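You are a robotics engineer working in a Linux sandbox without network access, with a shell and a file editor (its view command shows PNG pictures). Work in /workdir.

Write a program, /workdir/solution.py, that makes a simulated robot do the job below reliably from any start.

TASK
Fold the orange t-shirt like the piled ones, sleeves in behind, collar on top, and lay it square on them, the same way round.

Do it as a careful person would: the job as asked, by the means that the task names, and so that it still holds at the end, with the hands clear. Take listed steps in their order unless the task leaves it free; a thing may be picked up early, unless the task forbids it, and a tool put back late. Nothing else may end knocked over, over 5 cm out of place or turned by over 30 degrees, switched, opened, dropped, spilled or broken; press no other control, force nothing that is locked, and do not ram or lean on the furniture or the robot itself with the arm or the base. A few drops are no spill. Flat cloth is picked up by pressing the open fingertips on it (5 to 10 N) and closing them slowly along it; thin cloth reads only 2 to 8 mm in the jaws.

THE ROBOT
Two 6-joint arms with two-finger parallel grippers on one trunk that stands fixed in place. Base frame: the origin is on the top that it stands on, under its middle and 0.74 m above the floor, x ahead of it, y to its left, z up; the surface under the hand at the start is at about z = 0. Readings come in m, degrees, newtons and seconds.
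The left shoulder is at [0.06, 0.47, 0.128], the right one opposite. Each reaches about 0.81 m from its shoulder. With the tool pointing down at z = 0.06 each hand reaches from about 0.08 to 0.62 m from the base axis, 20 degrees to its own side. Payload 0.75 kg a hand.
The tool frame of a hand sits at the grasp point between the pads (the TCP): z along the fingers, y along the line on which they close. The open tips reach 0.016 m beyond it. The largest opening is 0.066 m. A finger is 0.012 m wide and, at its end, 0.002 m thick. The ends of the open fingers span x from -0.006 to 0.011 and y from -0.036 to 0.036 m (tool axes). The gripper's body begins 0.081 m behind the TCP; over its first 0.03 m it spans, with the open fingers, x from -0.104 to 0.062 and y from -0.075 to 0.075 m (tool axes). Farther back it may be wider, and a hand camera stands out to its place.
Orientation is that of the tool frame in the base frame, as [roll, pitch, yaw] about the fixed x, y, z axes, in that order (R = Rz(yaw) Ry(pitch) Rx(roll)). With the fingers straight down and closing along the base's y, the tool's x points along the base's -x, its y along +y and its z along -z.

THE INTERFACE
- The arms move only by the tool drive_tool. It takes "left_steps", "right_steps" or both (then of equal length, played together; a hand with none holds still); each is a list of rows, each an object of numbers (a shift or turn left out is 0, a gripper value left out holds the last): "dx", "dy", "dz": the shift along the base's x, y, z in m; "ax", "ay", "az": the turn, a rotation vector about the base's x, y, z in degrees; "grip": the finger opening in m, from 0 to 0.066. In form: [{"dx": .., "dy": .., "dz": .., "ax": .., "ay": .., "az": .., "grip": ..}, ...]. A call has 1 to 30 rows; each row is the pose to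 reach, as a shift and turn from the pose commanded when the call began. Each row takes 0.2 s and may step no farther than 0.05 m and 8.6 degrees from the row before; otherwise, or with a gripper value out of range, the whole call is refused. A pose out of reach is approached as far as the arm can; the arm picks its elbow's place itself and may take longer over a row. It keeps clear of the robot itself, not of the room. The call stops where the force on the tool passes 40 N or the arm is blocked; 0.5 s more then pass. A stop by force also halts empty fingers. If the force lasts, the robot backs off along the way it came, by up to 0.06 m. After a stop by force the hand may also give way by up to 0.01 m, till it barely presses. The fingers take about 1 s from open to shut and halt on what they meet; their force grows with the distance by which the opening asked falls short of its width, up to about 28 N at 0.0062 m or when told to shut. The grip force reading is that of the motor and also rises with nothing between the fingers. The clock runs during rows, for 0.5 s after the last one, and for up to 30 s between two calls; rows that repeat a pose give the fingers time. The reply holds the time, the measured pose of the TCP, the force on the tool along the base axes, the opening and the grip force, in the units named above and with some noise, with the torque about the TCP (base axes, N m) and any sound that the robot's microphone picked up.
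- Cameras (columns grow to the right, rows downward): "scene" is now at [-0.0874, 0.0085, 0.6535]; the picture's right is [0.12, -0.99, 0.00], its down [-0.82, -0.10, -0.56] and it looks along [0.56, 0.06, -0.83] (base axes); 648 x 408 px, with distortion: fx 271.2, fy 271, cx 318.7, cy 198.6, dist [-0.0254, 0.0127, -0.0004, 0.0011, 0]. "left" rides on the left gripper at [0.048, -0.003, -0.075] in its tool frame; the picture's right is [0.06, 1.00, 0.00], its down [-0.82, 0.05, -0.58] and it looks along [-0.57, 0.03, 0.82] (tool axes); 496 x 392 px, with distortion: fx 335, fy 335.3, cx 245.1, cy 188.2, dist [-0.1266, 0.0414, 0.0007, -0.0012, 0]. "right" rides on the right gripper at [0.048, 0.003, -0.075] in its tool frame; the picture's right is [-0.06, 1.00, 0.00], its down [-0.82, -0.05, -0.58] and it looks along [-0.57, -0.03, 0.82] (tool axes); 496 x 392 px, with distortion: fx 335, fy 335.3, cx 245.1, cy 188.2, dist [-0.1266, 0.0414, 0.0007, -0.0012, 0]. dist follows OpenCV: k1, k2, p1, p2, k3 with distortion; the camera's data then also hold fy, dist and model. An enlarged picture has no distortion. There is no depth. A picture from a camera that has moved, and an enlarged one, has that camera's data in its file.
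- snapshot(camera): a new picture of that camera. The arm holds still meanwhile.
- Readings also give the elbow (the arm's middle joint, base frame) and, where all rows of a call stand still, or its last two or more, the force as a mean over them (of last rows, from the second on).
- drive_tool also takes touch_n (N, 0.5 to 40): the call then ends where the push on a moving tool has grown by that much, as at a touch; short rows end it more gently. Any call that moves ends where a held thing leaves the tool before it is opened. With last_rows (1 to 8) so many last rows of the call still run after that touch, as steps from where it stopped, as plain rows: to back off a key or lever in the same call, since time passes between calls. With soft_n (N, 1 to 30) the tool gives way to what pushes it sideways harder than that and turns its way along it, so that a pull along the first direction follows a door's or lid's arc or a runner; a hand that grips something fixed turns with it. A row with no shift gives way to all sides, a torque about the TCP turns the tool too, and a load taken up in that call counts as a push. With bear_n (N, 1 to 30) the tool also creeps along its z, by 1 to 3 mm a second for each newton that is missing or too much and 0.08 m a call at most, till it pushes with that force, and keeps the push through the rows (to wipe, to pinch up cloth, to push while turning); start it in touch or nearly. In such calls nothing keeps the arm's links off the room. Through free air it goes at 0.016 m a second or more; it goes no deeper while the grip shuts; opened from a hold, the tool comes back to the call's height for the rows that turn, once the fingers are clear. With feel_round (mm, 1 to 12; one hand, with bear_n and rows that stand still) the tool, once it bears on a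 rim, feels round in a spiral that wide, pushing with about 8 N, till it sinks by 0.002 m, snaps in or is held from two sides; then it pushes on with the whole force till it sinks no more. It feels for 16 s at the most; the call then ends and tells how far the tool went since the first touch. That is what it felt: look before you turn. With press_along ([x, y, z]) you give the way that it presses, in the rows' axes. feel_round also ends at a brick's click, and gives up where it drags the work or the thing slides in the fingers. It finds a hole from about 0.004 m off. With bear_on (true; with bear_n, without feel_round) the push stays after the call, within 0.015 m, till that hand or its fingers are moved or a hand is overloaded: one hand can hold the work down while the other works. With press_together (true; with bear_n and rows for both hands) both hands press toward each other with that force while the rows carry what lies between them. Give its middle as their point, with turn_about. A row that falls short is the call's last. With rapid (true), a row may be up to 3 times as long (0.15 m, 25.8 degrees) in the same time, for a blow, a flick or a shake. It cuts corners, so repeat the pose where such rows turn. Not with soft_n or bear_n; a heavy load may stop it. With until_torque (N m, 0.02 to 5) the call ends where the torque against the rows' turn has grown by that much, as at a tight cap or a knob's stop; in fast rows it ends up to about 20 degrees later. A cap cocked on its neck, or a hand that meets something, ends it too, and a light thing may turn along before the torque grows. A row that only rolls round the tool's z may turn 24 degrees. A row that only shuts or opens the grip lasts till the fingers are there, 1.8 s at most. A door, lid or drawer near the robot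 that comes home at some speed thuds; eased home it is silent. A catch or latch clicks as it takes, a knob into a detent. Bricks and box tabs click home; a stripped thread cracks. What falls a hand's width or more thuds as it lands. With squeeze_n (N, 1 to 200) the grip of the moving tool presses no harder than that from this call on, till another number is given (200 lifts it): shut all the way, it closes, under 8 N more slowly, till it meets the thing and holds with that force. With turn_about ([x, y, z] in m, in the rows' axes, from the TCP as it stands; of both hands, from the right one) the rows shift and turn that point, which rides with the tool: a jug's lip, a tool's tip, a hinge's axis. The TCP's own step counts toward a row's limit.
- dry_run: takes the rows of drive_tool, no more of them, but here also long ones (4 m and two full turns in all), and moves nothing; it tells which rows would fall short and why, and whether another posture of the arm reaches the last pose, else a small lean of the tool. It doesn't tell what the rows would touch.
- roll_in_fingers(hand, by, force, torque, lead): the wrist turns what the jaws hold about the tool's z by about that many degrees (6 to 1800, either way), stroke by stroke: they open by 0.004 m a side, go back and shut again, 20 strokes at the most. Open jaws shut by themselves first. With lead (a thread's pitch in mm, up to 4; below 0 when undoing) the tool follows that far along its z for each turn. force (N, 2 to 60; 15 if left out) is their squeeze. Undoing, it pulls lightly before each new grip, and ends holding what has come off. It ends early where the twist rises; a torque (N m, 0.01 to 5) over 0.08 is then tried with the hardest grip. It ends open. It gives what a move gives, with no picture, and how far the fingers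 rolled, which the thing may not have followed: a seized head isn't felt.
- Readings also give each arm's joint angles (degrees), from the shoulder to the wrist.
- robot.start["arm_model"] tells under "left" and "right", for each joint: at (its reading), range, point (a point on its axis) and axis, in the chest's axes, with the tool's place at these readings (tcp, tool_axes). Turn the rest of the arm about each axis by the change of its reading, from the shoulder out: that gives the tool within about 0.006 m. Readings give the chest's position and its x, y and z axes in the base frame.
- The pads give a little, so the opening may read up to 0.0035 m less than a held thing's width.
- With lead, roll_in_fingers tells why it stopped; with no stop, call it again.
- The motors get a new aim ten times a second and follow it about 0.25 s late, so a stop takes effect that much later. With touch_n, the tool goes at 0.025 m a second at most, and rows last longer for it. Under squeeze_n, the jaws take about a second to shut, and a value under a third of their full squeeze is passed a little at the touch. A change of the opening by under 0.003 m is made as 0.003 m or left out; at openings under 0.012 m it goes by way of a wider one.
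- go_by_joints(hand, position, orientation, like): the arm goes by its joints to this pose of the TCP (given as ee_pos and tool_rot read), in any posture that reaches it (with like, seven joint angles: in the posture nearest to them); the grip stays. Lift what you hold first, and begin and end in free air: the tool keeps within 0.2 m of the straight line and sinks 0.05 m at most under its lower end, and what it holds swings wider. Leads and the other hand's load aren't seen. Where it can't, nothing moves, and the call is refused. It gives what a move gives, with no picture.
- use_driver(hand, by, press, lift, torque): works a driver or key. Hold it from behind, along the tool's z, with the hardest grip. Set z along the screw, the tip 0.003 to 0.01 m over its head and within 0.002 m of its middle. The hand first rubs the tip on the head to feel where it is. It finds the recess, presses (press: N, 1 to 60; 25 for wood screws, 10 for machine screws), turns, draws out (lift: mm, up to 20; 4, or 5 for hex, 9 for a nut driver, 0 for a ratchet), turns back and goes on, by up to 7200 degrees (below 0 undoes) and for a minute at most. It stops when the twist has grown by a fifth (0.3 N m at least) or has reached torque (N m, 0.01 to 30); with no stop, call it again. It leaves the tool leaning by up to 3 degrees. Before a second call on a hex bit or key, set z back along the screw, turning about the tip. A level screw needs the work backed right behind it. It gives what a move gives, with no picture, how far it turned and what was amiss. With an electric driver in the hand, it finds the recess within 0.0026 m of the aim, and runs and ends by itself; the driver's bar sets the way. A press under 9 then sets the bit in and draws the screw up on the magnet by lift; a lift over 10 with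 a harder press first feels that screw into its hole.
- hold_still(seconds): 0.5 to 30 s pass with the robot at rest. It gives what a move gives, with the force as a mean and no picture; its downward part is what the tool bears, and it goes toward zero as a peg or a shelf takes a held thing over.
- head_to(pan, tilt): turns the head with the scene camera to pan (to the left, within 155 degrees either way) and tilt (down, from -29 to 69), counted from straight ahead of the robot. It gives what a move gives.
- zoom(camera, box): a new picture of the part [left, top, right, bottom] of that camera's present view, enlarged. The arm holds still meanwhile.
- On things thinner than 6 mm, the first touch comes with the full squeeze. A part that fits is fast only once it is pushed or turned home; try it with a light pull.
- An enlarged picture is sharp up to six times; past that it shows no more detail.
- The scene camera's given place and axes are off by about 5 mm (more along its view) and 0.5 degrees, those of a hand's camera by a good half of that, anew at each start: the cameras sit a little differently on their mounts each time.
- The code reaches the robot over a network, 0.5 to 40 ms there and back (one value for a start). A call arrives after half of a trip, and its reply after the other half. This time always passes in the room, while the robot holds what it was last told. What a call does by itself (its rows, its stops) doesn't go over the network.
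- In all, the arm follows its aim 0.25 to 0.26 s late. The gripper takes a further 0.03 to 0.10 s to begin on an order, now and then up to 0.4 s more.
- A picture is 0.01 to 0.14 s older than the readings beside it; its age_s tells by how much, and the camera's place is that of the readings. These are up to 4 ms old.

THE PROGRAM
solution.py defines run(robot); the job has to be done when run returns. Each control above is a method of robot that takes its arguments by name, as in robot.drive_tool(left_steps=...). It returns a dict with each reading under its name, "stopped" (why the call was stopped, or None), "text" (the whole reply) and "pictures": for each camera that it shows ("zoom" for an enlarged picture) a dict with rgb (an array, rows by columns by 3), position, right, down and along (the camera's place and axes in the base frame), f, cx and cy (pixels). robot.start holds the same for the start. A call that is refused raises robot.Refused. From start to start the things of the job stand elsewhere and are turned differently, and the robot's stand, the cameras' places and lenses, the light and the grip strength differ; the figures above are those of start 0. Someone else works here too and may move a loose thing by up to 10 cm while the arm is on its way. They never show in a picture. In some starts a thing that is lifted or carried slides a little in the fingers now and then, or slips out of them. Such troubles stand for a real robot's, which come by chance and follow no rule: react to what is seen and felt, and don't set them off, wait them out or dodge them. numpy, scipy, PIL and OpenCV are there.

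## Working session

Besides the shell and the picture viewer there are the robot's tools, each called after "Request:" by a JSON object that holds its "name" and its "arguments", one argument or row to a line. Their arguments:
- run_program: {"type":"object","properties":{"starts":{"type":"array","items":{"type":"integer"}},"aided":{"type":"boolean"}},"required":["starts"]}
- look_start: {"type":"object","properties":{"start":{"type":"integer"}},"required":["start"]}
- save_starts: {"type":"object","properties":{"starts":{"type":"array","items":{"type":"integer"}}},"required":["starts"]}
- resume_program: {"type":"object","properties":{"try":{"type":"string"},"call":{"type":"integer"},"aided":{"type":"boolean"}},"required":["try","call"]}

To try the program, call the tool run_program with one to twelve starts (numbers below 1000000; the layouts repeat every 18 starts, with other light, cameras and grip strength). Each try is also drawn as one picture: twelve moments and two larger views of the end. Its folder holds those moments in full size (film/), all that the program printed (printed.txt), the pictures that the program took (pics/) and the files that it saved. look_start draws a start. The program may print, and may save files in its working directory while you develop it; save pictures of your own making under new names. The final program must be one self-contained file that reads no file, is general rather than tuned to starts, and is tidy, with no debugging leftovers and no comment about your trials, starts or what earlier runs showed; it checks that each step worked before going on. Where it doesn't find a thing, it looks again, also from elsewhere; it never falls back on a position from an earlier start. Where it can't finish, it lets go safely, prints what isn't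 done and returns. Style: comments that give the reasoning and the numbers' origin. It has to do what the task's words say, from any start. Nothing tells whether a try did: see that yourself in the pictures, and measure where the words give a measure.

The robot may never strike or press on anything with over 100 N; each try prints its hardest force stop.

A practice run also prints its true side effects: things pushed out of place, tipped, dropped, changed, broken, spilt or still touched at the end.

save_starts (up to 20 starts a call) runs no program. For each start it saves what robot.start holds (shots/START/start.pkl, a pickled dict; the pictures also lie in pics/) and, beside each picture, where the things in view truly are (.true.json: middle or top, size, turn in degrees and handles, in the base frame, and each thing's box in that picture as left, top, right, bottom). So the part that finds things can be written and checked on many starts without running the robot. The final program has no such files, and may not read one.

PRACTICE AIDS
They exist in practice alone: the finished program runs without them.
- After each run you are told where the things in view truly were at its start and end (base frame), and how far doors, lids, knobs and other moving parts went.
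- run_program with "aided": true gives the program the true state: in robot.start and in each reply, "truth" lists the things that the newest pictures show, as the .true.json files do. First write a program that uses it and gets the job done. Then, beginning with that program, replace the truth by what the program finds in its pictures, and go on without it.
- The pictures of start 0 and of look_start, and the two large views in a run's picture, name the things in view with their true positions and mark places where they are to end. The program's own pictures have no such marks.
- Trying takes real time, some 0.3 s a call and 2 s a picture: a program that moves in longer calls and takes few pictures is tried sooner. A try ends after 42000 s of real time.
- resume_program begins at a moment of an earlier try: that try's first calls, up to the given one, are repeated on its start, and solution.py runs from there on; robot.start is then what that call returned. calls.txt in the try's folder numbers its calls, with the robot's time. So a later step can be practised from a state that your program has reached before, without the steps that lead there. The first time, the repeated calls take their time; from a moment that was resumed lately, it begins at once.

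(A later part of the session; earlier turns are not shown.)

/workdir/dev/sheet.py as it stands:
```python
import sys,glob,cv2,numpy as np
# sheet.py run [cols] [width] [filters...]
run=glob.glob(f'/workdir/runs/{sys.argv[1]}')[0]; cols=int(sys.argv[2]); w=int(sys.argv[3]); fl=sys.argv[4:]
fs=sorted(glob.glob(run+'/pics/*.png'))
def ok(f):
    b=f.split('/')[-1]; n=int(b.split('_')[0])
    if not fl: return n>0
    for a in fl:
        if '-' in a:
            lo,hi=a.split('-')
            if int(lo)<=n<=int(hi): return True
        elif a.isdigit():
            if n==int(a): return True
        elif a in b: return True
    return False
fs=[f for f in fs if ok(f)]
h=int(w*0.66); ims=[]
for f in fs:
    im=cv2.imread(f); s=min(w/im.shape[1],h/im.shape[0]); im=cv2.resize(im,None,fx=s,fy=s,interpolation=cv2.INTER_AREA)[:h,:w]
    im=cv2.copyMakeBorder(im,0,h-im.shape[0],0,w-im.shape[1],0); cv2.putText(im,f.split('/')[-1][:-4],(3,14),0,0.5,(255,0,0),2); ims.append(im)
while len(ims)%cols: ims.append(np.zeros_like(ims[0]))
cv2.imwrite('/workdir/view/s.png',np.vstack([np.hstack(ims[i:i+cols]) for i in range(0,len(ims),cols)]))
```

View /workdir/view/a.png

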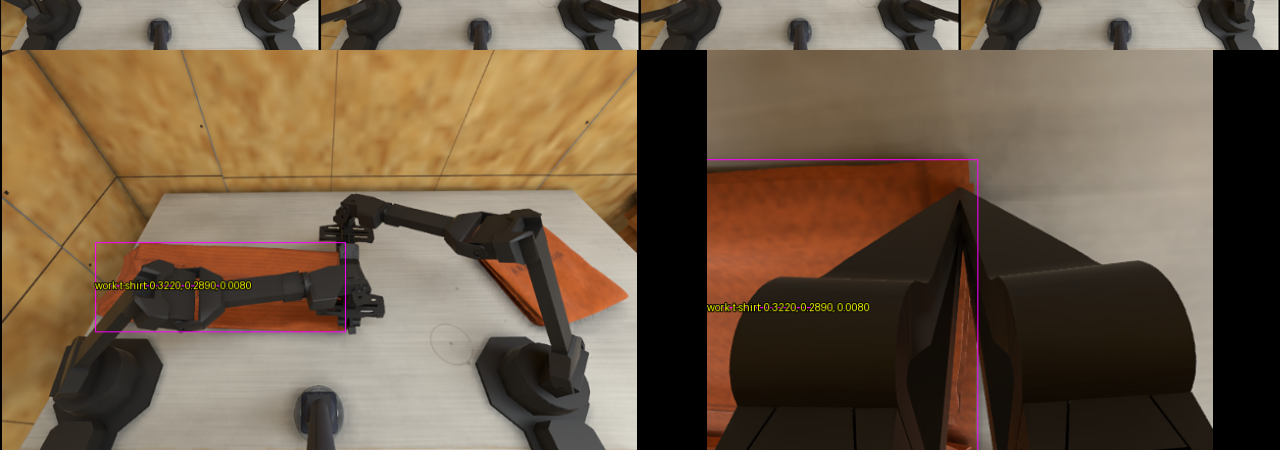

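```bash
cd /workdir; python dev/sheet.py 010_start3 5 390 scene zoom; grep -vE '^\s*[0-9]+ +\[' runs/010_start3/log.txt | cut -c1-170 | sed -n '60,175p'
```

```text
 65 second_side.release    t=87.3 (3044s) L [272 222  33] Fz -0.7 w 34.8/0 | R [ 368 -305   39] Fz 0.6 w 35.1/0 
 66 second_side.release    t=88.3 (3068s) L [271 224  98] Fz -1.1 w 34.8/0 | R [ 366 -305   99] Fz -1.0 w 35.1/0 
 67 second_side.park       t=92.4 (3090s) L [242 556 306] Fz -1.6 w 34.8/0 | R [ 244 -558  307] Fz -1.7 w 35.1/0 
Shape Frame([0.306 0.018], 1.9) length 0.696 widths 0.285 0.287 collar->low 0.145 ->high 0.139 notch 0.019 area 0.196
 69 line_up.slide          t=94.7 (3097s) L [296 300  80] Fz -0.6 w 11.8/0 | R [ 314 -279   79] Fz 0.0 w 12.1/0 
 70 line_up.slide          t=95.6 (3100s) L [300 295  39] Fz 1.7 w 11.8/0 | R [ 319 -267   41] Fz 1.1 w 12.1/0 
 71 slide.bear             t=97.2 (3104s) L [300 295  32] Fz 0.9 w 11.8/0 | R [ 319 -267   34] Fz 0.9 w 12.1/0 
 72 slide.bear             t=98.3 (3112s) L [300 296  28] Fz 1.3 w 11.8/0 | R [ 319 -267   31] Fz 1.2 w 12.1/0 
 73 slide.bear             t=99.4 (3128s) L [300 296  24] Fz 0.6 w 11.8/0 | R [ 318 -267   27] Fz 0.3 w 12.1/0 
 74 slide.bear             t=100.5 (3146s) L [300 295  21] Fz 1.1 w 11.8/0 | R [ 319 -267   23] Fz 2.2 w 12.1/0 
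 75 line_up.slide          t=103.6 (3250s) L [343 543  18] Fz 5.4 w 12.1/2 | R [306 -21  17] Fz 2.9 w 12.1/0 
 76 slide.park             t=107.1 (3314s) L [244 564 295] Fz -0.6 w 11.8/0 | R [ 242 -554  299] Fz -1.2 w 12.1/0 
Shape Frame([0.323 0.247], -3.5) length 0.659 widths 0.279 0.282 collar->low 0.111 ->high 0.168 notch 0.012 area 0.185
 78 halve.grasp            t=112.6 (3328s) L [166 -65  60] Fz 1.1 w 37.8/0 | R [437 -89  57] Fz 0.0 w 38.1/0 
  aim left -3.469446951953614e-17 0.01699999999999996
  aim right -0.0010000000000000356 0.01599999999999996
 81 halve.grasp            t=113.6 (3340s) L [190 -65  41] Fz 0.5 w 37.8/0 | R [414 -88  30] Fz -1.5 w 38.1/0 
 82 halve.grasp            t=114.5 (3366s) L [188 -72  25] Fz 2.3 w 38.0/0 | R [415 -87  22] Fz -0.1 w 38.1/0 
 83 grasp.bear             t=115.9 (3402s) L [188 -72  24] Fz 9.8 w 38.1/1 | R [417 -85  18] Fz 5.2 w 38.0/0 
 84 grasp.bear             t=117.0 (3434s) L [188 -72  24] Fz 7.6 w 38.0/0 | R [417 -85  18] Fz 4.8 w 38.0/0 
 85 halve.grasp            t=119.1 (3490s) L [189 -72  24] Fz 5.8 w 2.3/33 | R [416 -82  18] Fz 5.4 w 2.9/33 
 88 halve.carry            t=122.7 (3575s) L [ 180 -250  361] Fz -0.5 w 2.3/33 | R [ 411 -277  387] Fz -1.3 w 2.9/33 
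  drawn 0.399 [-0.031 -0.019 -0.013 -0.007 -0.001  0.003  0.013  0.023  0.024  0.003
  0.005  0.007  0.009  0.007 -0.001 -0.009 -0.017]
 91 halve.carry            t=127.0 (3654s) L [194 142  86] Fz -0.3 w 2.3/33 | R [416 113  73] Fz -0.2 w 2.9/33 
  end left 0.2692123305283811 None
  end right 0.2670085032355426 -0.015000000000000055
 95 halve.carry            t=128.4 (3688s) L [204 173  46] Fz 1.0 w 2.3/33 | R [424 133  38] Fz 0.6 w 2.9/33 
 99 halve.release          t=129.6 (3714s) L [204 174  45] Fz 0.8 w 35.4/0 | R [423 135  40] Fz 1.5 w 34.7/0 
100 halve.release          t=130.5 (3731s) L [204 179 104] Fz -1.4 w 35.4/0 | R [406 109  79] Fz -0.8 w 34.8/0 
101 halve.park             t=135.9 (3750s) L [242 554 309] Fz -1.8 w 35.4/0 | R [ 239 -562  324] Fz -1.3 w 34.8/0 
Shape Frame([0.322 0.011], -1.9) length 0.337 widths 0.274 0.308 collar->low 0.134 ->high 0.140 notch 0.013 area 0.096
103 aside.slide            t=138.7 (3758s) L [420 120  82] Fz -0.4 w 12.3/0 | R [ 217 -122   85] Fz -1.0 w 11.8/0 
104 aside.slide            t=139.7 (3766s) L [430 110  44] Fz 0.6 w 12.3/0 | R [ 222 -104   46] Fz 1.4 w 11.8/0 
105 slide.bear             t=141.2 (3800s) L [429 110  34] Fz 0.7 w 12.3/0 | R [ 221 -103   38] Fz 1.5 w 11.8/0 
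106 slide.bear             t=142.3 (3825s) L [430 110  29] Fz 0.3 w 12.3/0 | R [ 222 -103   34] Fz 1.0 w 11.8/0 
107 slide.bear             t=143.4 (3860s) L [430 109  27] Fz 2.6 w 12.3/0 | R [ 221 -104   30] Fz 1.9 w 11.8/0 
108 aside.slide            t=146.8 (3964s) L [331 330  25] Fz 3.1 w 12.3/0 | R [459  66  30] Fz 6.4 w 11.6/0 
109 slide.park             t=150.8 (3994s) L [238 562 299] Fz -0.8 w 12.3/0 | R [ 247 -559  292] Fz -1.7 w 11.8/0 
Shape Frame([0.391 0.195], 68.0) length 0.349 widths 0.284 0.294 collar->low 0.148 ->high 0.136 notch 0.015 area 0.099
pile Frame([ 0.463 -0.651], 9.8) 1.0 [([0.452, -0.654, 0.029], 10.0), ([0.468, -0.65, 0.009], 7.0)]
  shove Frame([ 0.463 -0.651], 9.8) Frame([ 0.365 -0.23 ], 15.0) [0. 1.] 0.011360135325448299
114 fetch.shove            t=158.4 (4011s) R [ 496 -824   27] Fz 0.7 w 66.0/0 
115 shove.bear             t=159.9 (4015s) R [ 497 -824   17] Fz 11.3 w 66.0/0 
116 shove.bear             t=161.1 (4017s) R [ 496 -824   17] Fz 3.8 w 65.9/0 
117 fetch.shove            t=167.0 (4042s) R [ 420 -386   18] Fz 5.3 w 66.0/0 
118 fetch.shove            t=168.4 (4045s) R [ 421 -399  138] Fz -1.2 w 66.0/0 
119 shove.park             t=171.9 (4051s) R [ 243 -560  306] Fz -0.4 w 66.0/0 
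pile Frame([ 0.368 -0.233], 14.9) 1.0 [([0.36, -0.24, 0.029], 15.0), ([0.378, -0.238, 0.009], 12.0)]
Shape Frame([0.391 0.195], 68.0) length 0.349 widths 0.283 0.294 collar->low 0.147 ->high 0.136 notch 0.015 area 0.099
  goal {'left': array([0.0968765 , 0.11380407]), 'right': array([ 0.11562833, -0.11348647])} 0.28851321836528737
124 place.grasp            t=178.4 (4068s) L [305 370  57] Fz 1.3 w 63.7/0 | R [174 104  54] Fz 0.4 w 66.0/0 
  aim left -0.0020000000000000365 None
  aim right 0.01699999999999998 0.012999999999999956
127 place.grasp            t=179.8 (4089s) L [300 353  46] Fz 0.8 w 63.7/0 | R [186 161  39] Fz 0.3 w 66.0/0 
128 place.grasp            t=180.7 (4114s) L [300 353  23] Fz 6.2 w 63.6/0 | R [185 168  29] Fz 6.8 w 66.0/0 
129 grasp.bear             t=182.1 (4158s) L [301 353  22] Fz 8.3 w 63.4/0 | R [185 169  29] Fz 7.5 w 66.0/0 
130 place.grasp            t=187.6 (4333s) L [301 353  23] Fz 7.3 w 3.9/33 | R [187 169  26] Fz 6.1 w 3.6/11 
133 place.carry            t=190.6 (4406s) L [384 325 396] Fz -4.1 w 3.8/33 | R [300 121 366] Fz -0.6 w 3.4/10 
135 place.carry            t=194.3 (4480s) L [ 138 -172  389] Fz -2.4 w 3.6/33 | R [ 210 -392  432] Fz -2.3 w 3.4/10 
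137 place.carry            t=197.4 (4551s) L [ 288 -132  234] Fz -0.3 w 3.6/34 | R [ 361 -344  234] Fz -1.1 w 3.4/10 
139 place.carry            t=199.6 (4595s) L [ 400 -106  115] Fz 0.7 w 3.6/33 | R [ 476 -314  112] Fz 0.3 w 3.4/10 
143 place.carry            t=200.8 (4626s) L [428 -97  68] Fz 0.0 w 3.6/33 | R [ 506 -305   76] Fz -0.3 w 3.5/10 
147 place.release          t=202.5 (4683s) L [428 -97  68] Fz 0.4 w 34.7/0 | R [ 508 -305   76] Fz 0.4 w 34.5/0 
148 place.release          t=203.4 (4712s) L [414 -74 114] Fz -0.5 w 34.7/0 | R [ 510 -303  134] Fz -1.5 w 34.5/0 
149 place.park             t=207.2 (4736s) L [240 559 321] Fz -2.6 w 34.7/0 | R [ 242 -558  313] Fz -1.7 w 34.5/0 
pile Frame([ 0.368 -0.233], 14.9) 0.26376146788990823 [([0.36, -0.24, 0.029], 15.0)]
  shove Frame([ 0.368 -0.233], 14.9) Frame([ 0.463 -0.651], 9.8) [-0. -1.] -0.00808936013707087
154 restore.shove          t=214.2 (4762s) R [328 -59  30] Fz 1.1 w 66.0/0 
155 shove.bear             t=215.7 (4804s) R [328 -59  25] Fz 3.4 w 66.0/0 
156 restore.shove          t=221.7 (5023s) R [ 442 -494   28] Fz 4.0 w 66.0/0 
157 restore.shove          t=223.0 (5054s) R [ 439 -470  136] Fz -1.3 w 66.0/0 
158 shove.park             t=225.9 (5059s) R [ 248 -556  308] Fz -0.8 w 66.0/0 
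pile Frame([ 0.463 -0.651], 9.8) 0.5038363171355499 [([0.485, -0.649, 0.029], 21.0), ([0.501, -0.649, 0.009], 18.0)]
```

View /workdir/view/s.png

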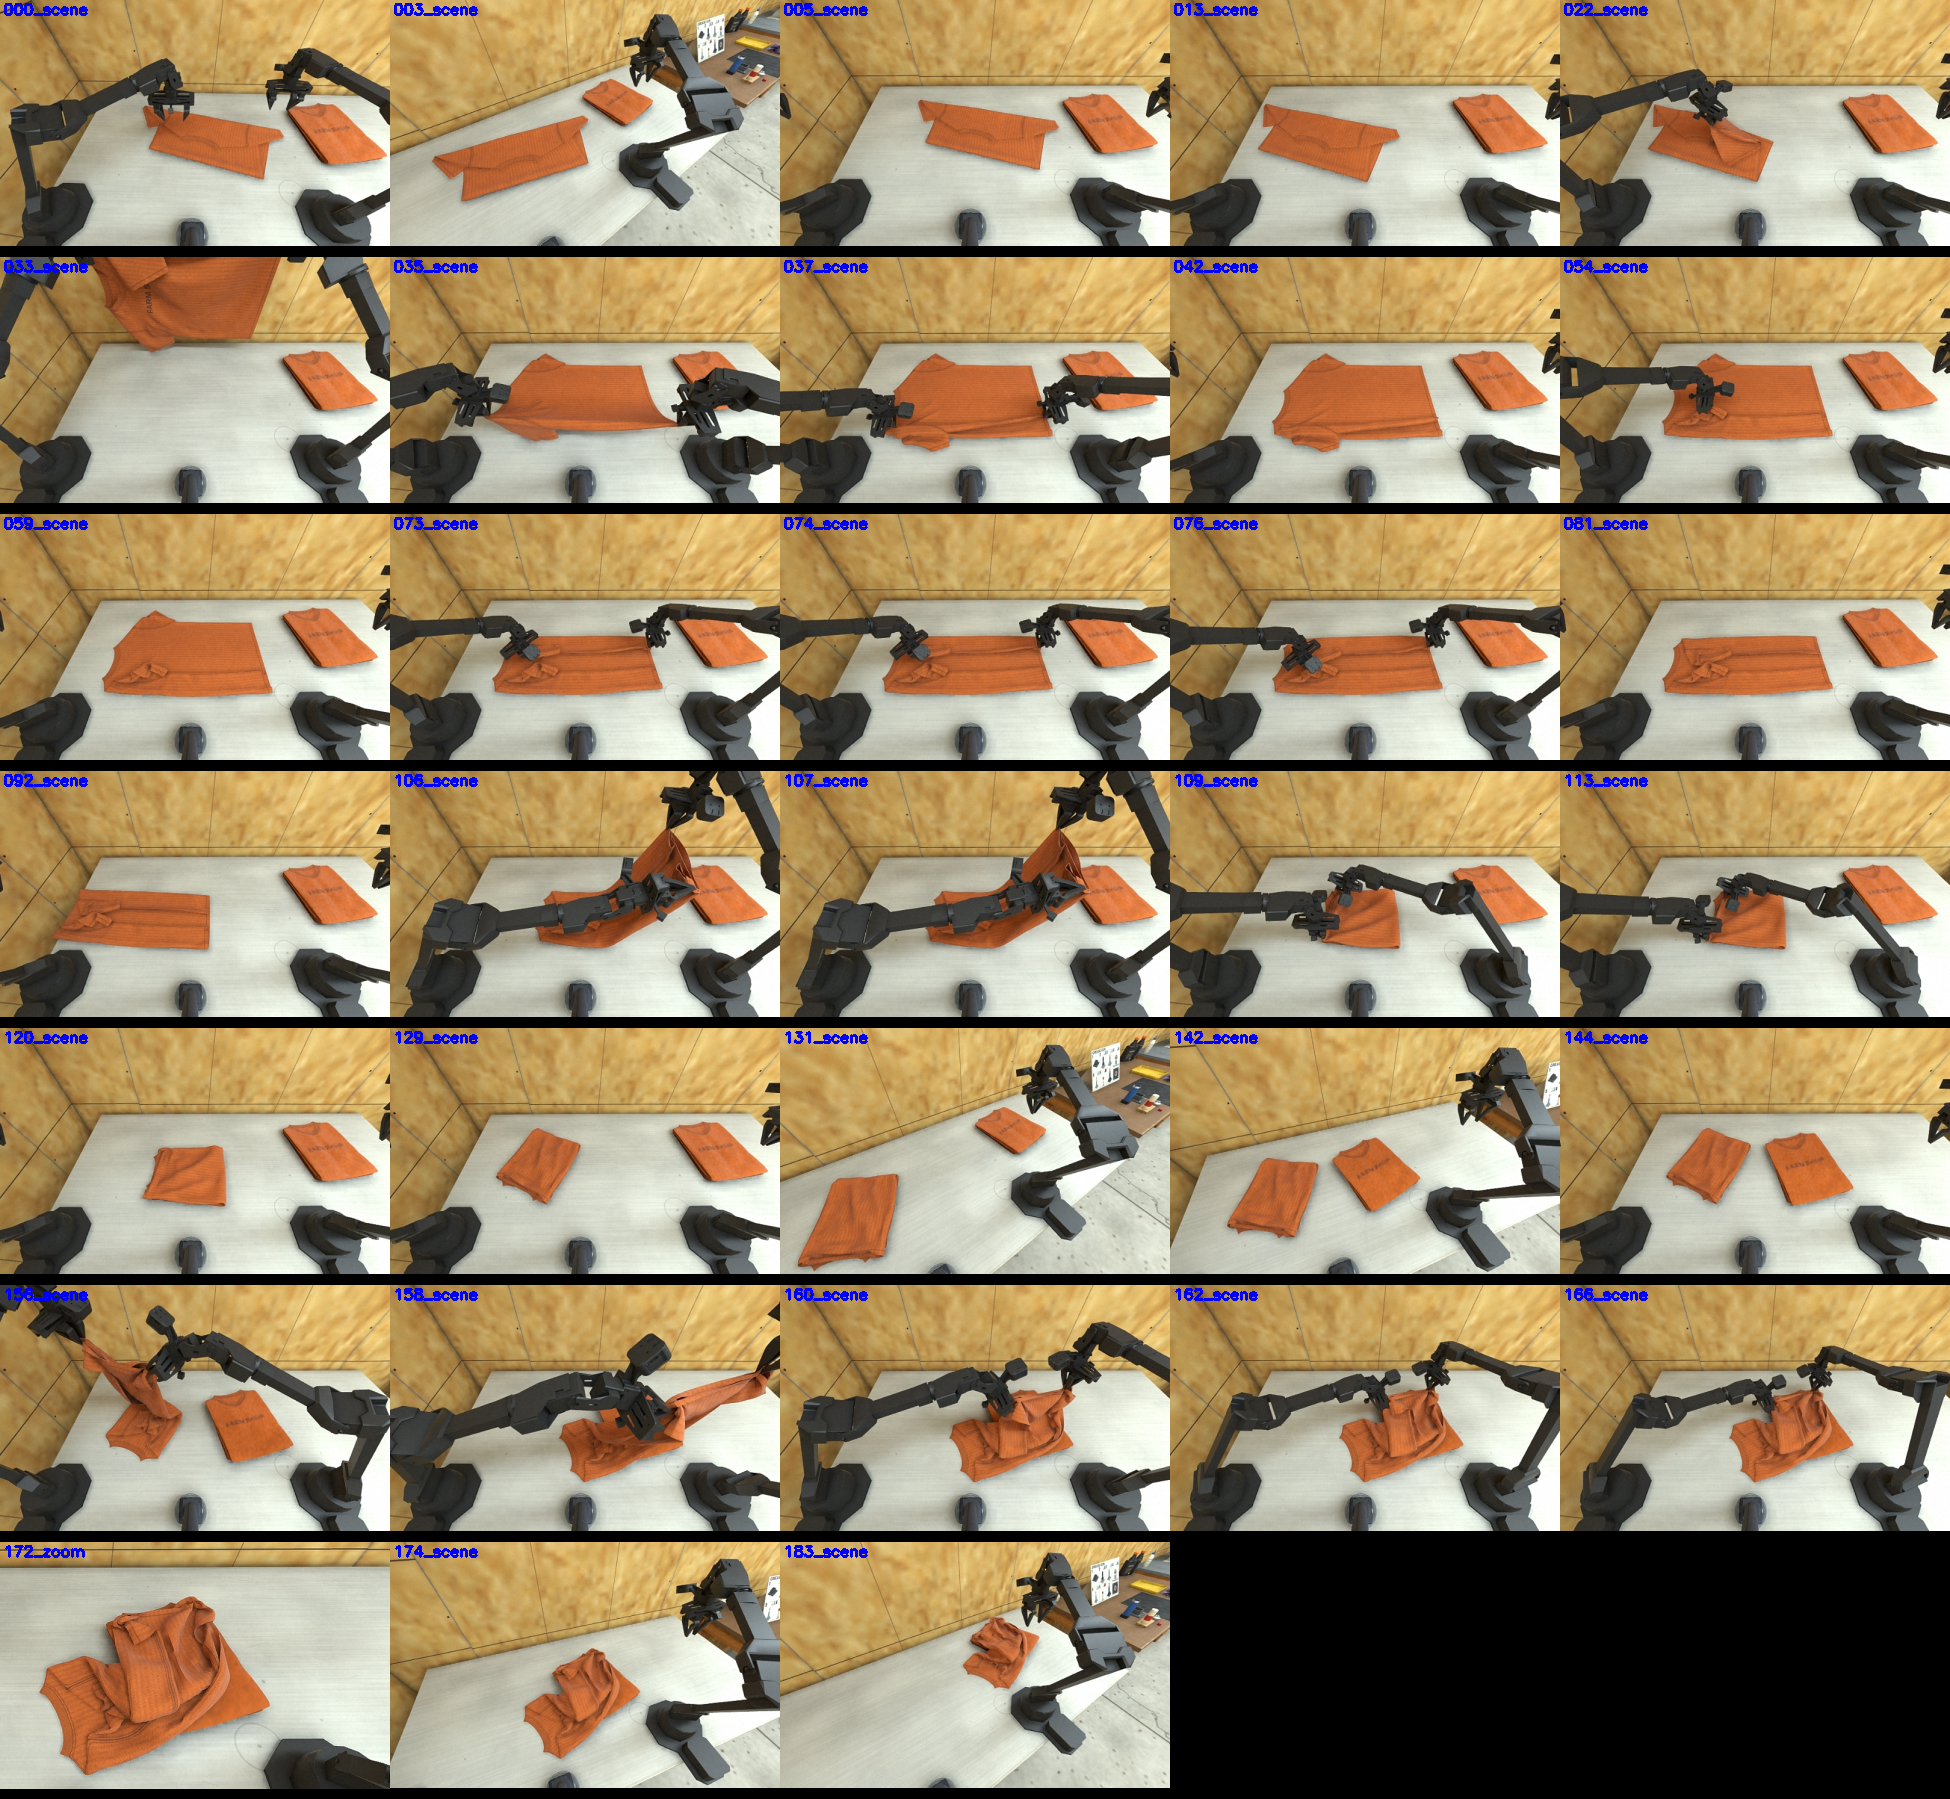

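```bash
cd /workdir; python dev/sheet.py 010_start3 4 490 110-118 144-155; ls runs/010_start3/pics | grep png | tr '\n' ' '
```

```text
000_left.png 000_right.png 000_scene.png 003_scene.png 005_scene.png 013_scene.png 020_left.png 022_scene.png 024_right.png 030_right.png 033_scene.png 035_scene.png 037_scene.png 042_scene.png 044_left.png 051_left.png 054_scene.png 059_scene.png 061_left.png 062_right.png 069_left.png 070_right.png 073_scene.png 074_scene.png 076_scene.png 081_scene.png 092_scene.png 094_left.png 095_right.png 102_left.png 103_right.png 106_scene.png 107_scene.png 109_scene.png 110_left.png 111_right.png 113_scene.png 114_left.png 115_right.png 120_scene.png 129_scene.png 131_scene.png 142_scene.png 144_scene.png 146_left.png 147_right.png 153_left.png 154_right.png 156_scene.png 158_scene.png 160_scene.png 162_scene.png 163_left.png 164_right.png 166_scene.png 167_left.png 168_right.png 172_zoom.png 174_scene.png 183_scene.png 
```

View /workdir/view/s.png

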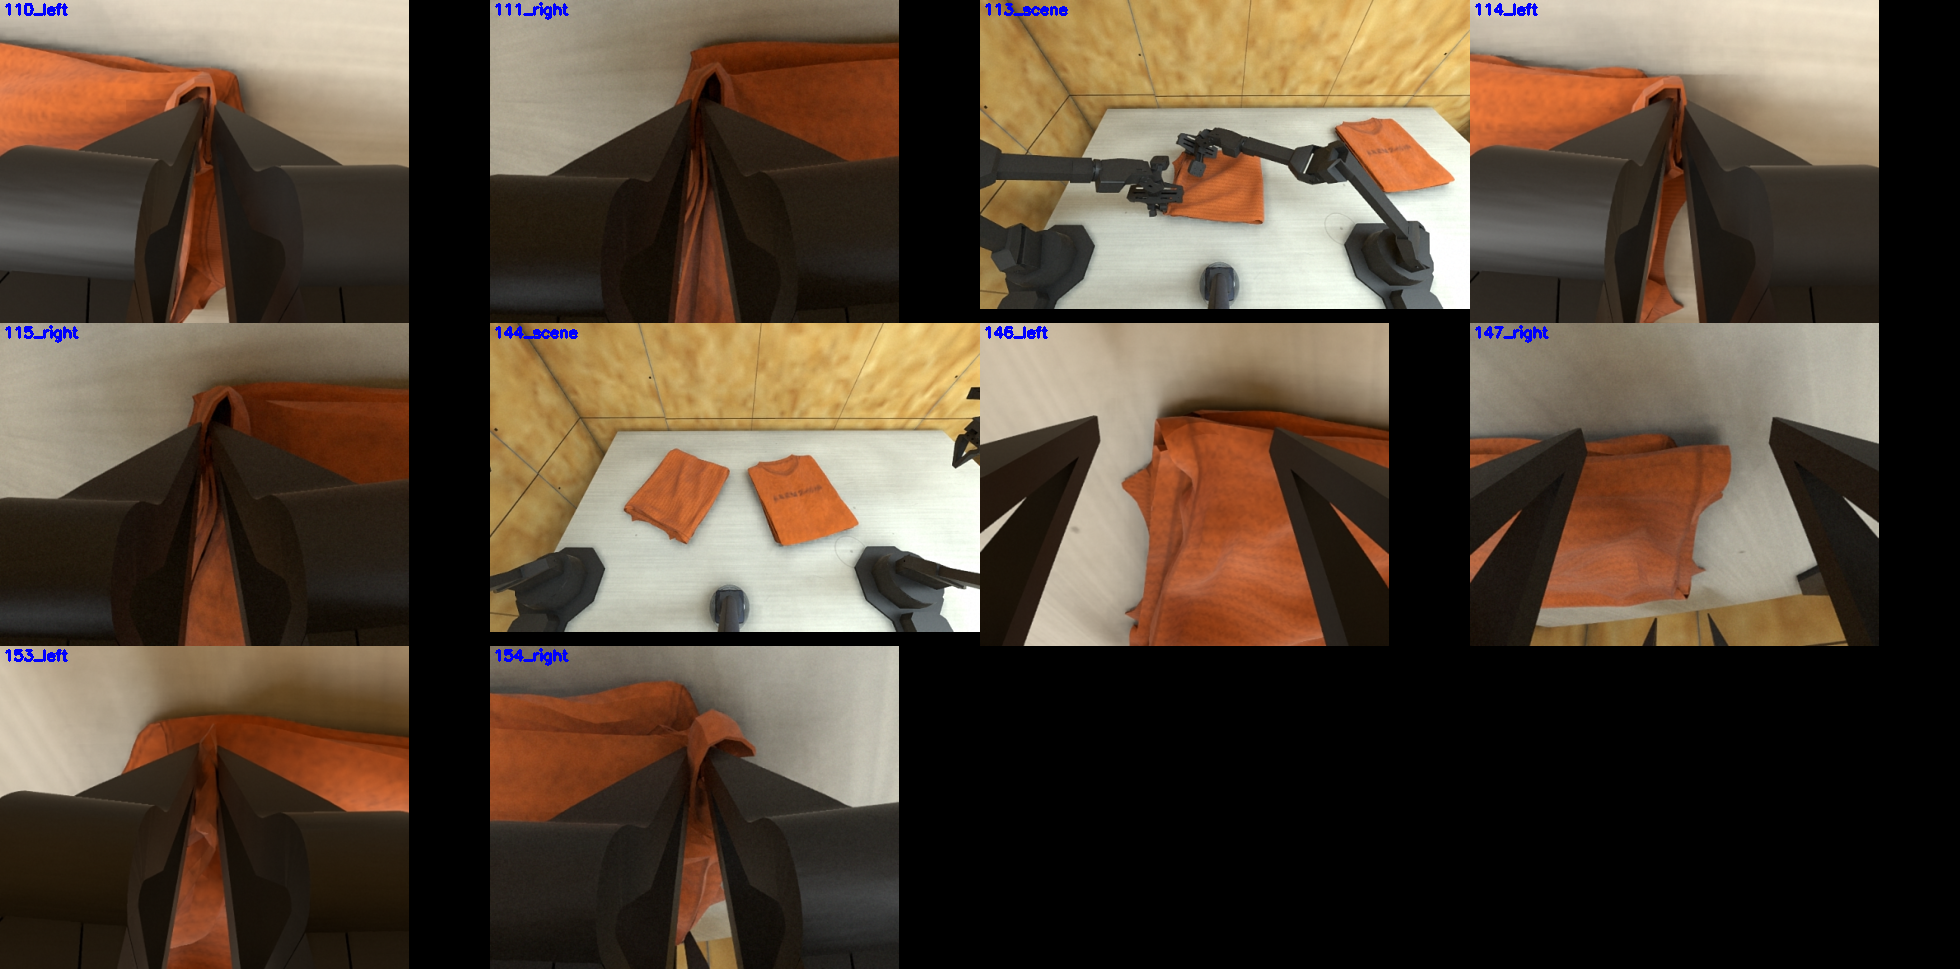

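```bash
cd /workdir; tail -8 runs/010_start7/calls.txt | cut -c1-400; cat runs/010_start7/printed.txt | tail -5; ls -la --time-style=full-iso runs/010_start7/pics | tail -4; ls -la --time-style=full-iso runs/010_start11/ ; sed -n 15,30p runs/010_start3/calls.txt | cut -c1-250; cat dev/rig.py; python - <<'E'
import cv2,numpy as np,glob
ims=[]
for r,ns in (('010_start17',None),('010_start10',(96,104,95,103)),('010_start9',(148,155))):
    fs=sorted(glob.glob(f'runs/{r}/pics/*_left.png')+glob.glob(f'runs/{r}/pics/*_right.png'))
    fs=fs[-2:] if ns is None else [[f for f in fs if int(f.split('/')[-1][:3])==n][0] for n in ns]
    for f in fs:
        im=cv2.imread(f); cv2.putText(im,r[9:]+':'+f.split('/')[-1],(3,16),0,0.6,(255,0,0),2); ims.append(im)
cv2.imwrite('view/a.png',np.vstack([np.hstack(ims[:4]),np.hstack(ims[4:8])]))
E
```

```text
10 15.0 s drive_tool
11 19.0 s drive_tool
12 19.0 s snapshot
13 22.3 s drive_tool
14 23.2 s drive_tool
15 25.0 s drive_tool
16 26.1 s drive_tool
17 31.9 s snapshot
-rw-r--r-- 1 agent agent    270 1970-01-01 00:00:00.000000000 +0000 014_scene.json
-rw-r--r-- 1 agent agent 348337 1970-01-01 00:00:00.000000000 +0000 014_scene.png
-rw-r--r-- 1 agent agent    272 1970-01-01 00:00:00.000000000 +0000 022_scene.json
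-rw-r--r-- 1 agent agent 347997 1970-01-01 00:00:00.000000000 +0000 022_scene.png
total 24
drwxr-xr-x  4 agent agent 4096 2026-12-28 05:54:37.582267467 +0000 .
drwxr-xr-x 54 agent agent 4096 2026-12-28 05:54:37.502267463 +0000 ..
drwxr-xr-x  2 agent agent 4096 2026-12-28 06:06:47.110543929 +0000 .link
-rw-r--r--  1 agent agent 1430 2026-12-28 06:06:47.106298237 +0000 log.txt
drwxr-xr-x  2 agent agent 4096 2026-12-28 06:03:38.915514472 +0000 pics
-rw-r--r--  1 agent agent    0 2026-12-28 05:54:37.225533425 +0000 printed.txt
-rw-r--r--  1 agent agent 1051 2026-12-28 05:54:36.635121683 +0000 solution.py
15 30.0 s drive_tool
16 30.1 s snapshot
17 32.2 s drive_tool
18 32.2 s snapshot
19 35.2 s drive_tool
20 35.2 s snapshot
21 35.9 s drive_tool
22 36.9 s drive_tool
23 38.2 s drive_tool
24 39.5 s drive_tool
25 39.5 s snapshot
26 45.6 s drive_tool
27 45.6 s snapshot
28 49.8 s drive_tool
29 49.8 s snapshot
30 51.4 s drive_tool
import sys,os,time,traceback,numpy as np
sys.path.insert(0,'/workdir/dev')
def log(*a):
    with open('log.txt','a') as f: print(*a,file=f)
def start_no(): return int(os.getcwd().split('start')[-1].split('_')[0])
class Spy:
    """logs every call"""
    def __init__(s,r): s._r=r; s.start=r.start; s.Refused=r.Refused; s.t0=time.time(); s.n=0; s.truth={}; s.piles=''
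    def __getattr__(s,name):
        f=getattr(s._r,name)
        def g(**k):
            r=f(**k); s.n+=1
            for t in r.get('truth',[]): s.truth.setdefault(t['name'],t)
            if r.get('truth'): s.piles=[(t['centre'],t['yaw']+90) for t in r['truth'] if 'folded' in t['name']]
            who=[fr.name for fr in traceback.extract_stack()[-6:-1] if fr.name not in('drive','follow','still','run','<dictcomp>','<module>','picture')][-2:]
            if name=='drive_tool':
                hs=[h for h in('left','right') if h+'_steps' in k]
                log(f"{s.n:3d} {'.'.join(who):22s} t={r['t']} ({time.time()-s.t0:.0f}s)",' | '.join(f"{h[0].upper()} {np.round(np.array(r[h+'_ee_pos'])*1000).astype(int)} Fz {r[h+'_wrist_force'][2]} w {r[h+'_width']*1000:.1f}/{r[h+'_gripper_force']:.0f}" for h in hs),r['stopped'] or '')
                extra=[l for l in r['text'].split('\n') if l and not l.startswith(('t:','left_','right_','chest','head','stopped')) and 'joints allow' not in l]
                if extra: log('      >',' '.join(extra)[:260])
            elif name in('snapshot','zoom'): log(f"{s.n:3d}   [{k['camera'] if name=='snapshot' else 'zoom'}]")
            return r
        return g
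```

View /workdir/view/a.png

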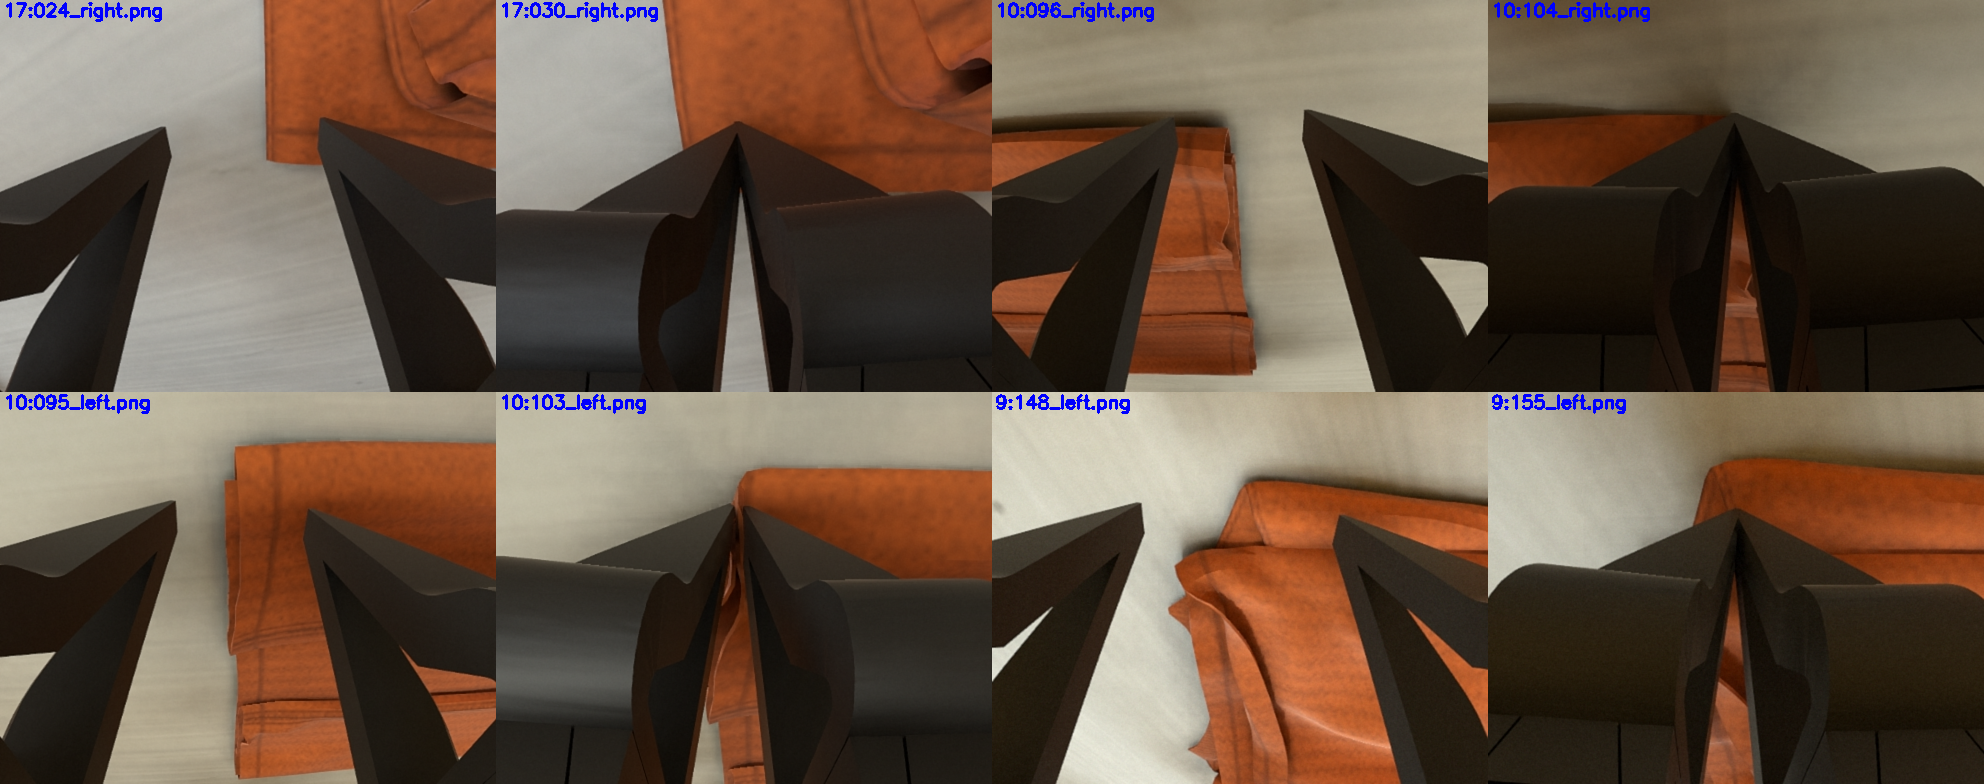

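```bash
cd /workdir; grep -H -E '^Shape|sleeve sticks|more|top would' runs/010_start*/log.txt | sed 's/runs.010_//; s/.log.txt//' | cut -c1-170; python dev/after.py 010 0,1,2,3,4,6,8,9,10 5 0.0022 0.05 0.72 -0.42 0.45 0,1
```

```text
start0:Shape Frame([0.365 0.025], 0.7) length 0.693 widths 0.450 0.405 collar->low 0.189 ->high 0.260 notch 0.018 area 0.291
start0:  sleeve sticks out 0.03883856913217027 at 0.10391207955877058
start1:Shape Frame([0.366 0.017], 0.8) length 0.691 widths 0.426 0.400 collar->low 0.169 ->high 0.257 notch 0.019 area 0.294
start1:  sleeve sticks out 0.046861278275605274 at 0.21627128923883254
start1:Shape Frame([0.372 0.013], -1.2) length 0.690 widths 0.394 0.414 collar->low 0.134 ->high 0.260 notch 0.019 area 0.286
start1:  sleeve sticks out -0.0 at 0.6976271914098147
start1:  top would be -0.024957004549868336
start1:  more {'left': 0.0, 'right': -0.02}
start1:Shape Frame([0.302 0.012], -0.4) length 0.692 widths 0.274 0.272 collar->low 0.138 ->high 0.136 notch 0.018 area 0.186
start1:Shape Frame([0.325 0.261], -3.7) length 0.686 widths 0.273 0.273 collar->low 0.138 ->high 0.135 notch 0.016 area 0.184
start10:Shape Frame([0.36  0.041], 1.2) length 0.686 widths 0.433 0.376 collar->low 0.180 ->high 0.253 notch 0.020 area 0.276
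start10:  sleeve sticks out 0.049248369940733776 at 0.22738439305695157
start10:Shape Frame([0.366 0.036], -1.6) length 0.685 widths 0.386 0.387 collar->low 0.129 ->high 0.257 notch 0.020 area 0.268
start10:  sleeve sticks out 0.00126376914970384 at 0.16498477881479323
start10:  top would be -0.046316899248482944
start10:  more {'left': 0.0, 'right': 0.0003665638666332828}
start10:Shape Frame([0.314 0.033], 0.7) length 0.686 widths 0.275 0.291 collar->low 0.132 ->high 0.143 notch 0.017 area 0.193
start10:Shape Frame([0.326 0.256], -3.8) length 0.688 widths 0.281 0.287 collar->low 0.130 ->high 0.151 notch 0.018 area 0.193
start2:Shape Frame([0.357 0.025], -0.6) length 0.682 widths 0.429 0.386 collar->low 0.167 ->high 0.262 notch 0.018 area 0.286
start2:  sleeve sticks out 0.04890600753548243 at 0.20823691511384057
start2:Shape Frame([0.363 0.022], -2.8) length 0.680 widths 0.398 0.402 collar->low 0.137 ->high 0.261 notch 0.019 area 0.279
start2:  sleeve sticks out 0.002626998054513987 at 0.08092916893440649
start2:  top would be -0.07025948539632164
start2:  more {'left': 0.0, 'right': -0.02}
start2:Shape Frame([0.288 0.019], -0.4) length 0.683 widths 0.252 0.266 collar->low 0.136 ->high 0.116 notch 0.017 area 0.173
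start2:Shape Frame([0.323 0.256], -3.8) length 0.686 widths 0.256 0.266 collar->low 0.142 ->high 0.114 notch 0.017 area 0.175
start3:Shape Frame([0.354 0.026], 1.2) length 0.693 widths 0.427 0.383 collar->low 0.172 ->high 0.256 notch 0.019 area 0.284
start3:  sleeve sticks out 0.053968780657001635 at 0.22225699224809303
start3:Shape Frame([0.36  0.022], -0.4) length 0.694 widths 0.399 0.390 collar->low 0.145 ->high 0.253 notch 0.019 area 0.276
start3:  sleeve sticks out 0.006806407053948582 at 0.3005354258157802
start3:  top would be 0.0042408516931987175
start3:  more {'left': 0.0, 'right': -0.018549500406215}
start3:Shape Frame([0.306 0.018], 1.9) length 0.696 widths 0.285 0.287 collar->low 0.145 ->high 0.139 notch 0.019 area 0.196
start3:Shape Frame([0.323 0.247], -3.5) length 0.659 widths 0.279 0.282 collar->low 0.111 ->high 0.168 notch 0.012 area 0.185
start3:Shape Frame([0.322 0.011], -1.9) length 0.337 widths 0.274 0.308 collar->low 0.134 ->high 0.140 notch 0.013 area 0.096
start3:Shape Frame([0.391 0.195], 68.0) length 0.349 widths 0.284 0.294 collar->low 0.148 ->high 0.136 notch 0.015 area 0.099
start3:Shape Frame([0.391 0.195], 68.0) length 0.349 widths 0.283 0.294 collar->low 0.147 ->high 0.136 notch 0.015 area 0.099
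start4:Shape Frame([0.372 0.03 ], 0.7) length 0.688 widths 0.414 0.387 collar->low 0.164 ->high 0.250 notch 0.018 area 0.278
start4:  sleeve sticks out 0.021962724666455324 at 0.1042739624382879
start6:Shape Frame([0.363 0.014], 0.3) length 0.675 widths 0.416 0.369 collar->low 0.155 ->high 0.261 notch 0.017 area 0.272
start6:  sleeve sticks out 0.05423415331408022 at 0.18151270184756294
start6:Shape Frame([0.368 0.01 ], -1.5) length 0.675 widths 0.388 0.379 collar->low 0.129 ->high 0.259 notch 0.018 area 0.266
start6:  sleeve sticks out 0.014669878619631474 at 0.042913379343790414
start8:Shape Frame([0.354 0.024], -0.3) length 0.683 widths 0.398 0.380 collar->low 0.146 ->high 0.252 notch 0.020 area 0.276
start8:  sleeve sticks out 0.043384822030766455 at 0.23184693817577662
start8:Shape Frame([0.359 0.021], -1.5) length 0.681 widths 0.376 0.387 collar->low 0.124 ->high 0.252 notch 0.020 area 0.269
start8:  sleeve sticks out 0.000696263382908661 at 0.2855233802030015
start8:  top would be -0.05476403512724814
start8:  more {'left': 0.0, 'right': -0.02}
start8:Shape Frame([0.293 0.018], -0.1) length 0.686 widths 0.268 0.260 collar->low 0.131 ->high 0.137 notch 0.020 area 0.177
start8:Shape Frame([0.323 0.255], -4.0) length 0.685 widths 0.263 0.262 collar->low 0.128 ->high 0.135 notch 0.019 area 0.177
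start9:Shape Frame([0.358 0.047], 0.9) length 0.685 widths 0.399 0.360 collar->low 0.148 ->high 0.251 notch 0.019 area 0.269
start9:  sleeve sticks out 0.05695833256271268 at 0.21670503208933
start9:Shape Frame([0.365 0.043], -1.2) length 0.685 widths 0.366 0.370 collar->low 0.116 ->high 0.250 notch 0.019 area 0.261
start9:  sleeve sticks out 0.0 at 0.6947076573745297
start9:  top would be -0.06402390471208781
start9:  more {'left': 0.0, 'right': -0.02}
start9:Shape Frame([0.309 0.035], 1.6) length 0.688 widths 0.262 0.275 collar->low 0.120 ->high 0.143 notch 0.019 area 0.181
start9:Shape Frame([0.324 0.244], -3.2) length 0.688 widths 0.262 0.273 collar->low 0.116 ->high 0.146 notch 0.019 area 0.179
start9:Shape Frame([ 0.327 -0.016], -0.6) length 0.338 widths 0.271 0.278 collar->low 0.123 ->high 0.147 notch 0.014 area 0.090
start9:Shape Frame([0.391 0.185], 65.7) length 0.350 widths 0.278 0.260 collar->low 0.127 ->high 0.151 notch 0.017 area 0.091
start9:Shape Frame([0.391 0.185], 65.6) length 0.350 widths 0.278 0.262 collar->low 0.127 ->high 0.150 notch 0.017 area 0.091
```

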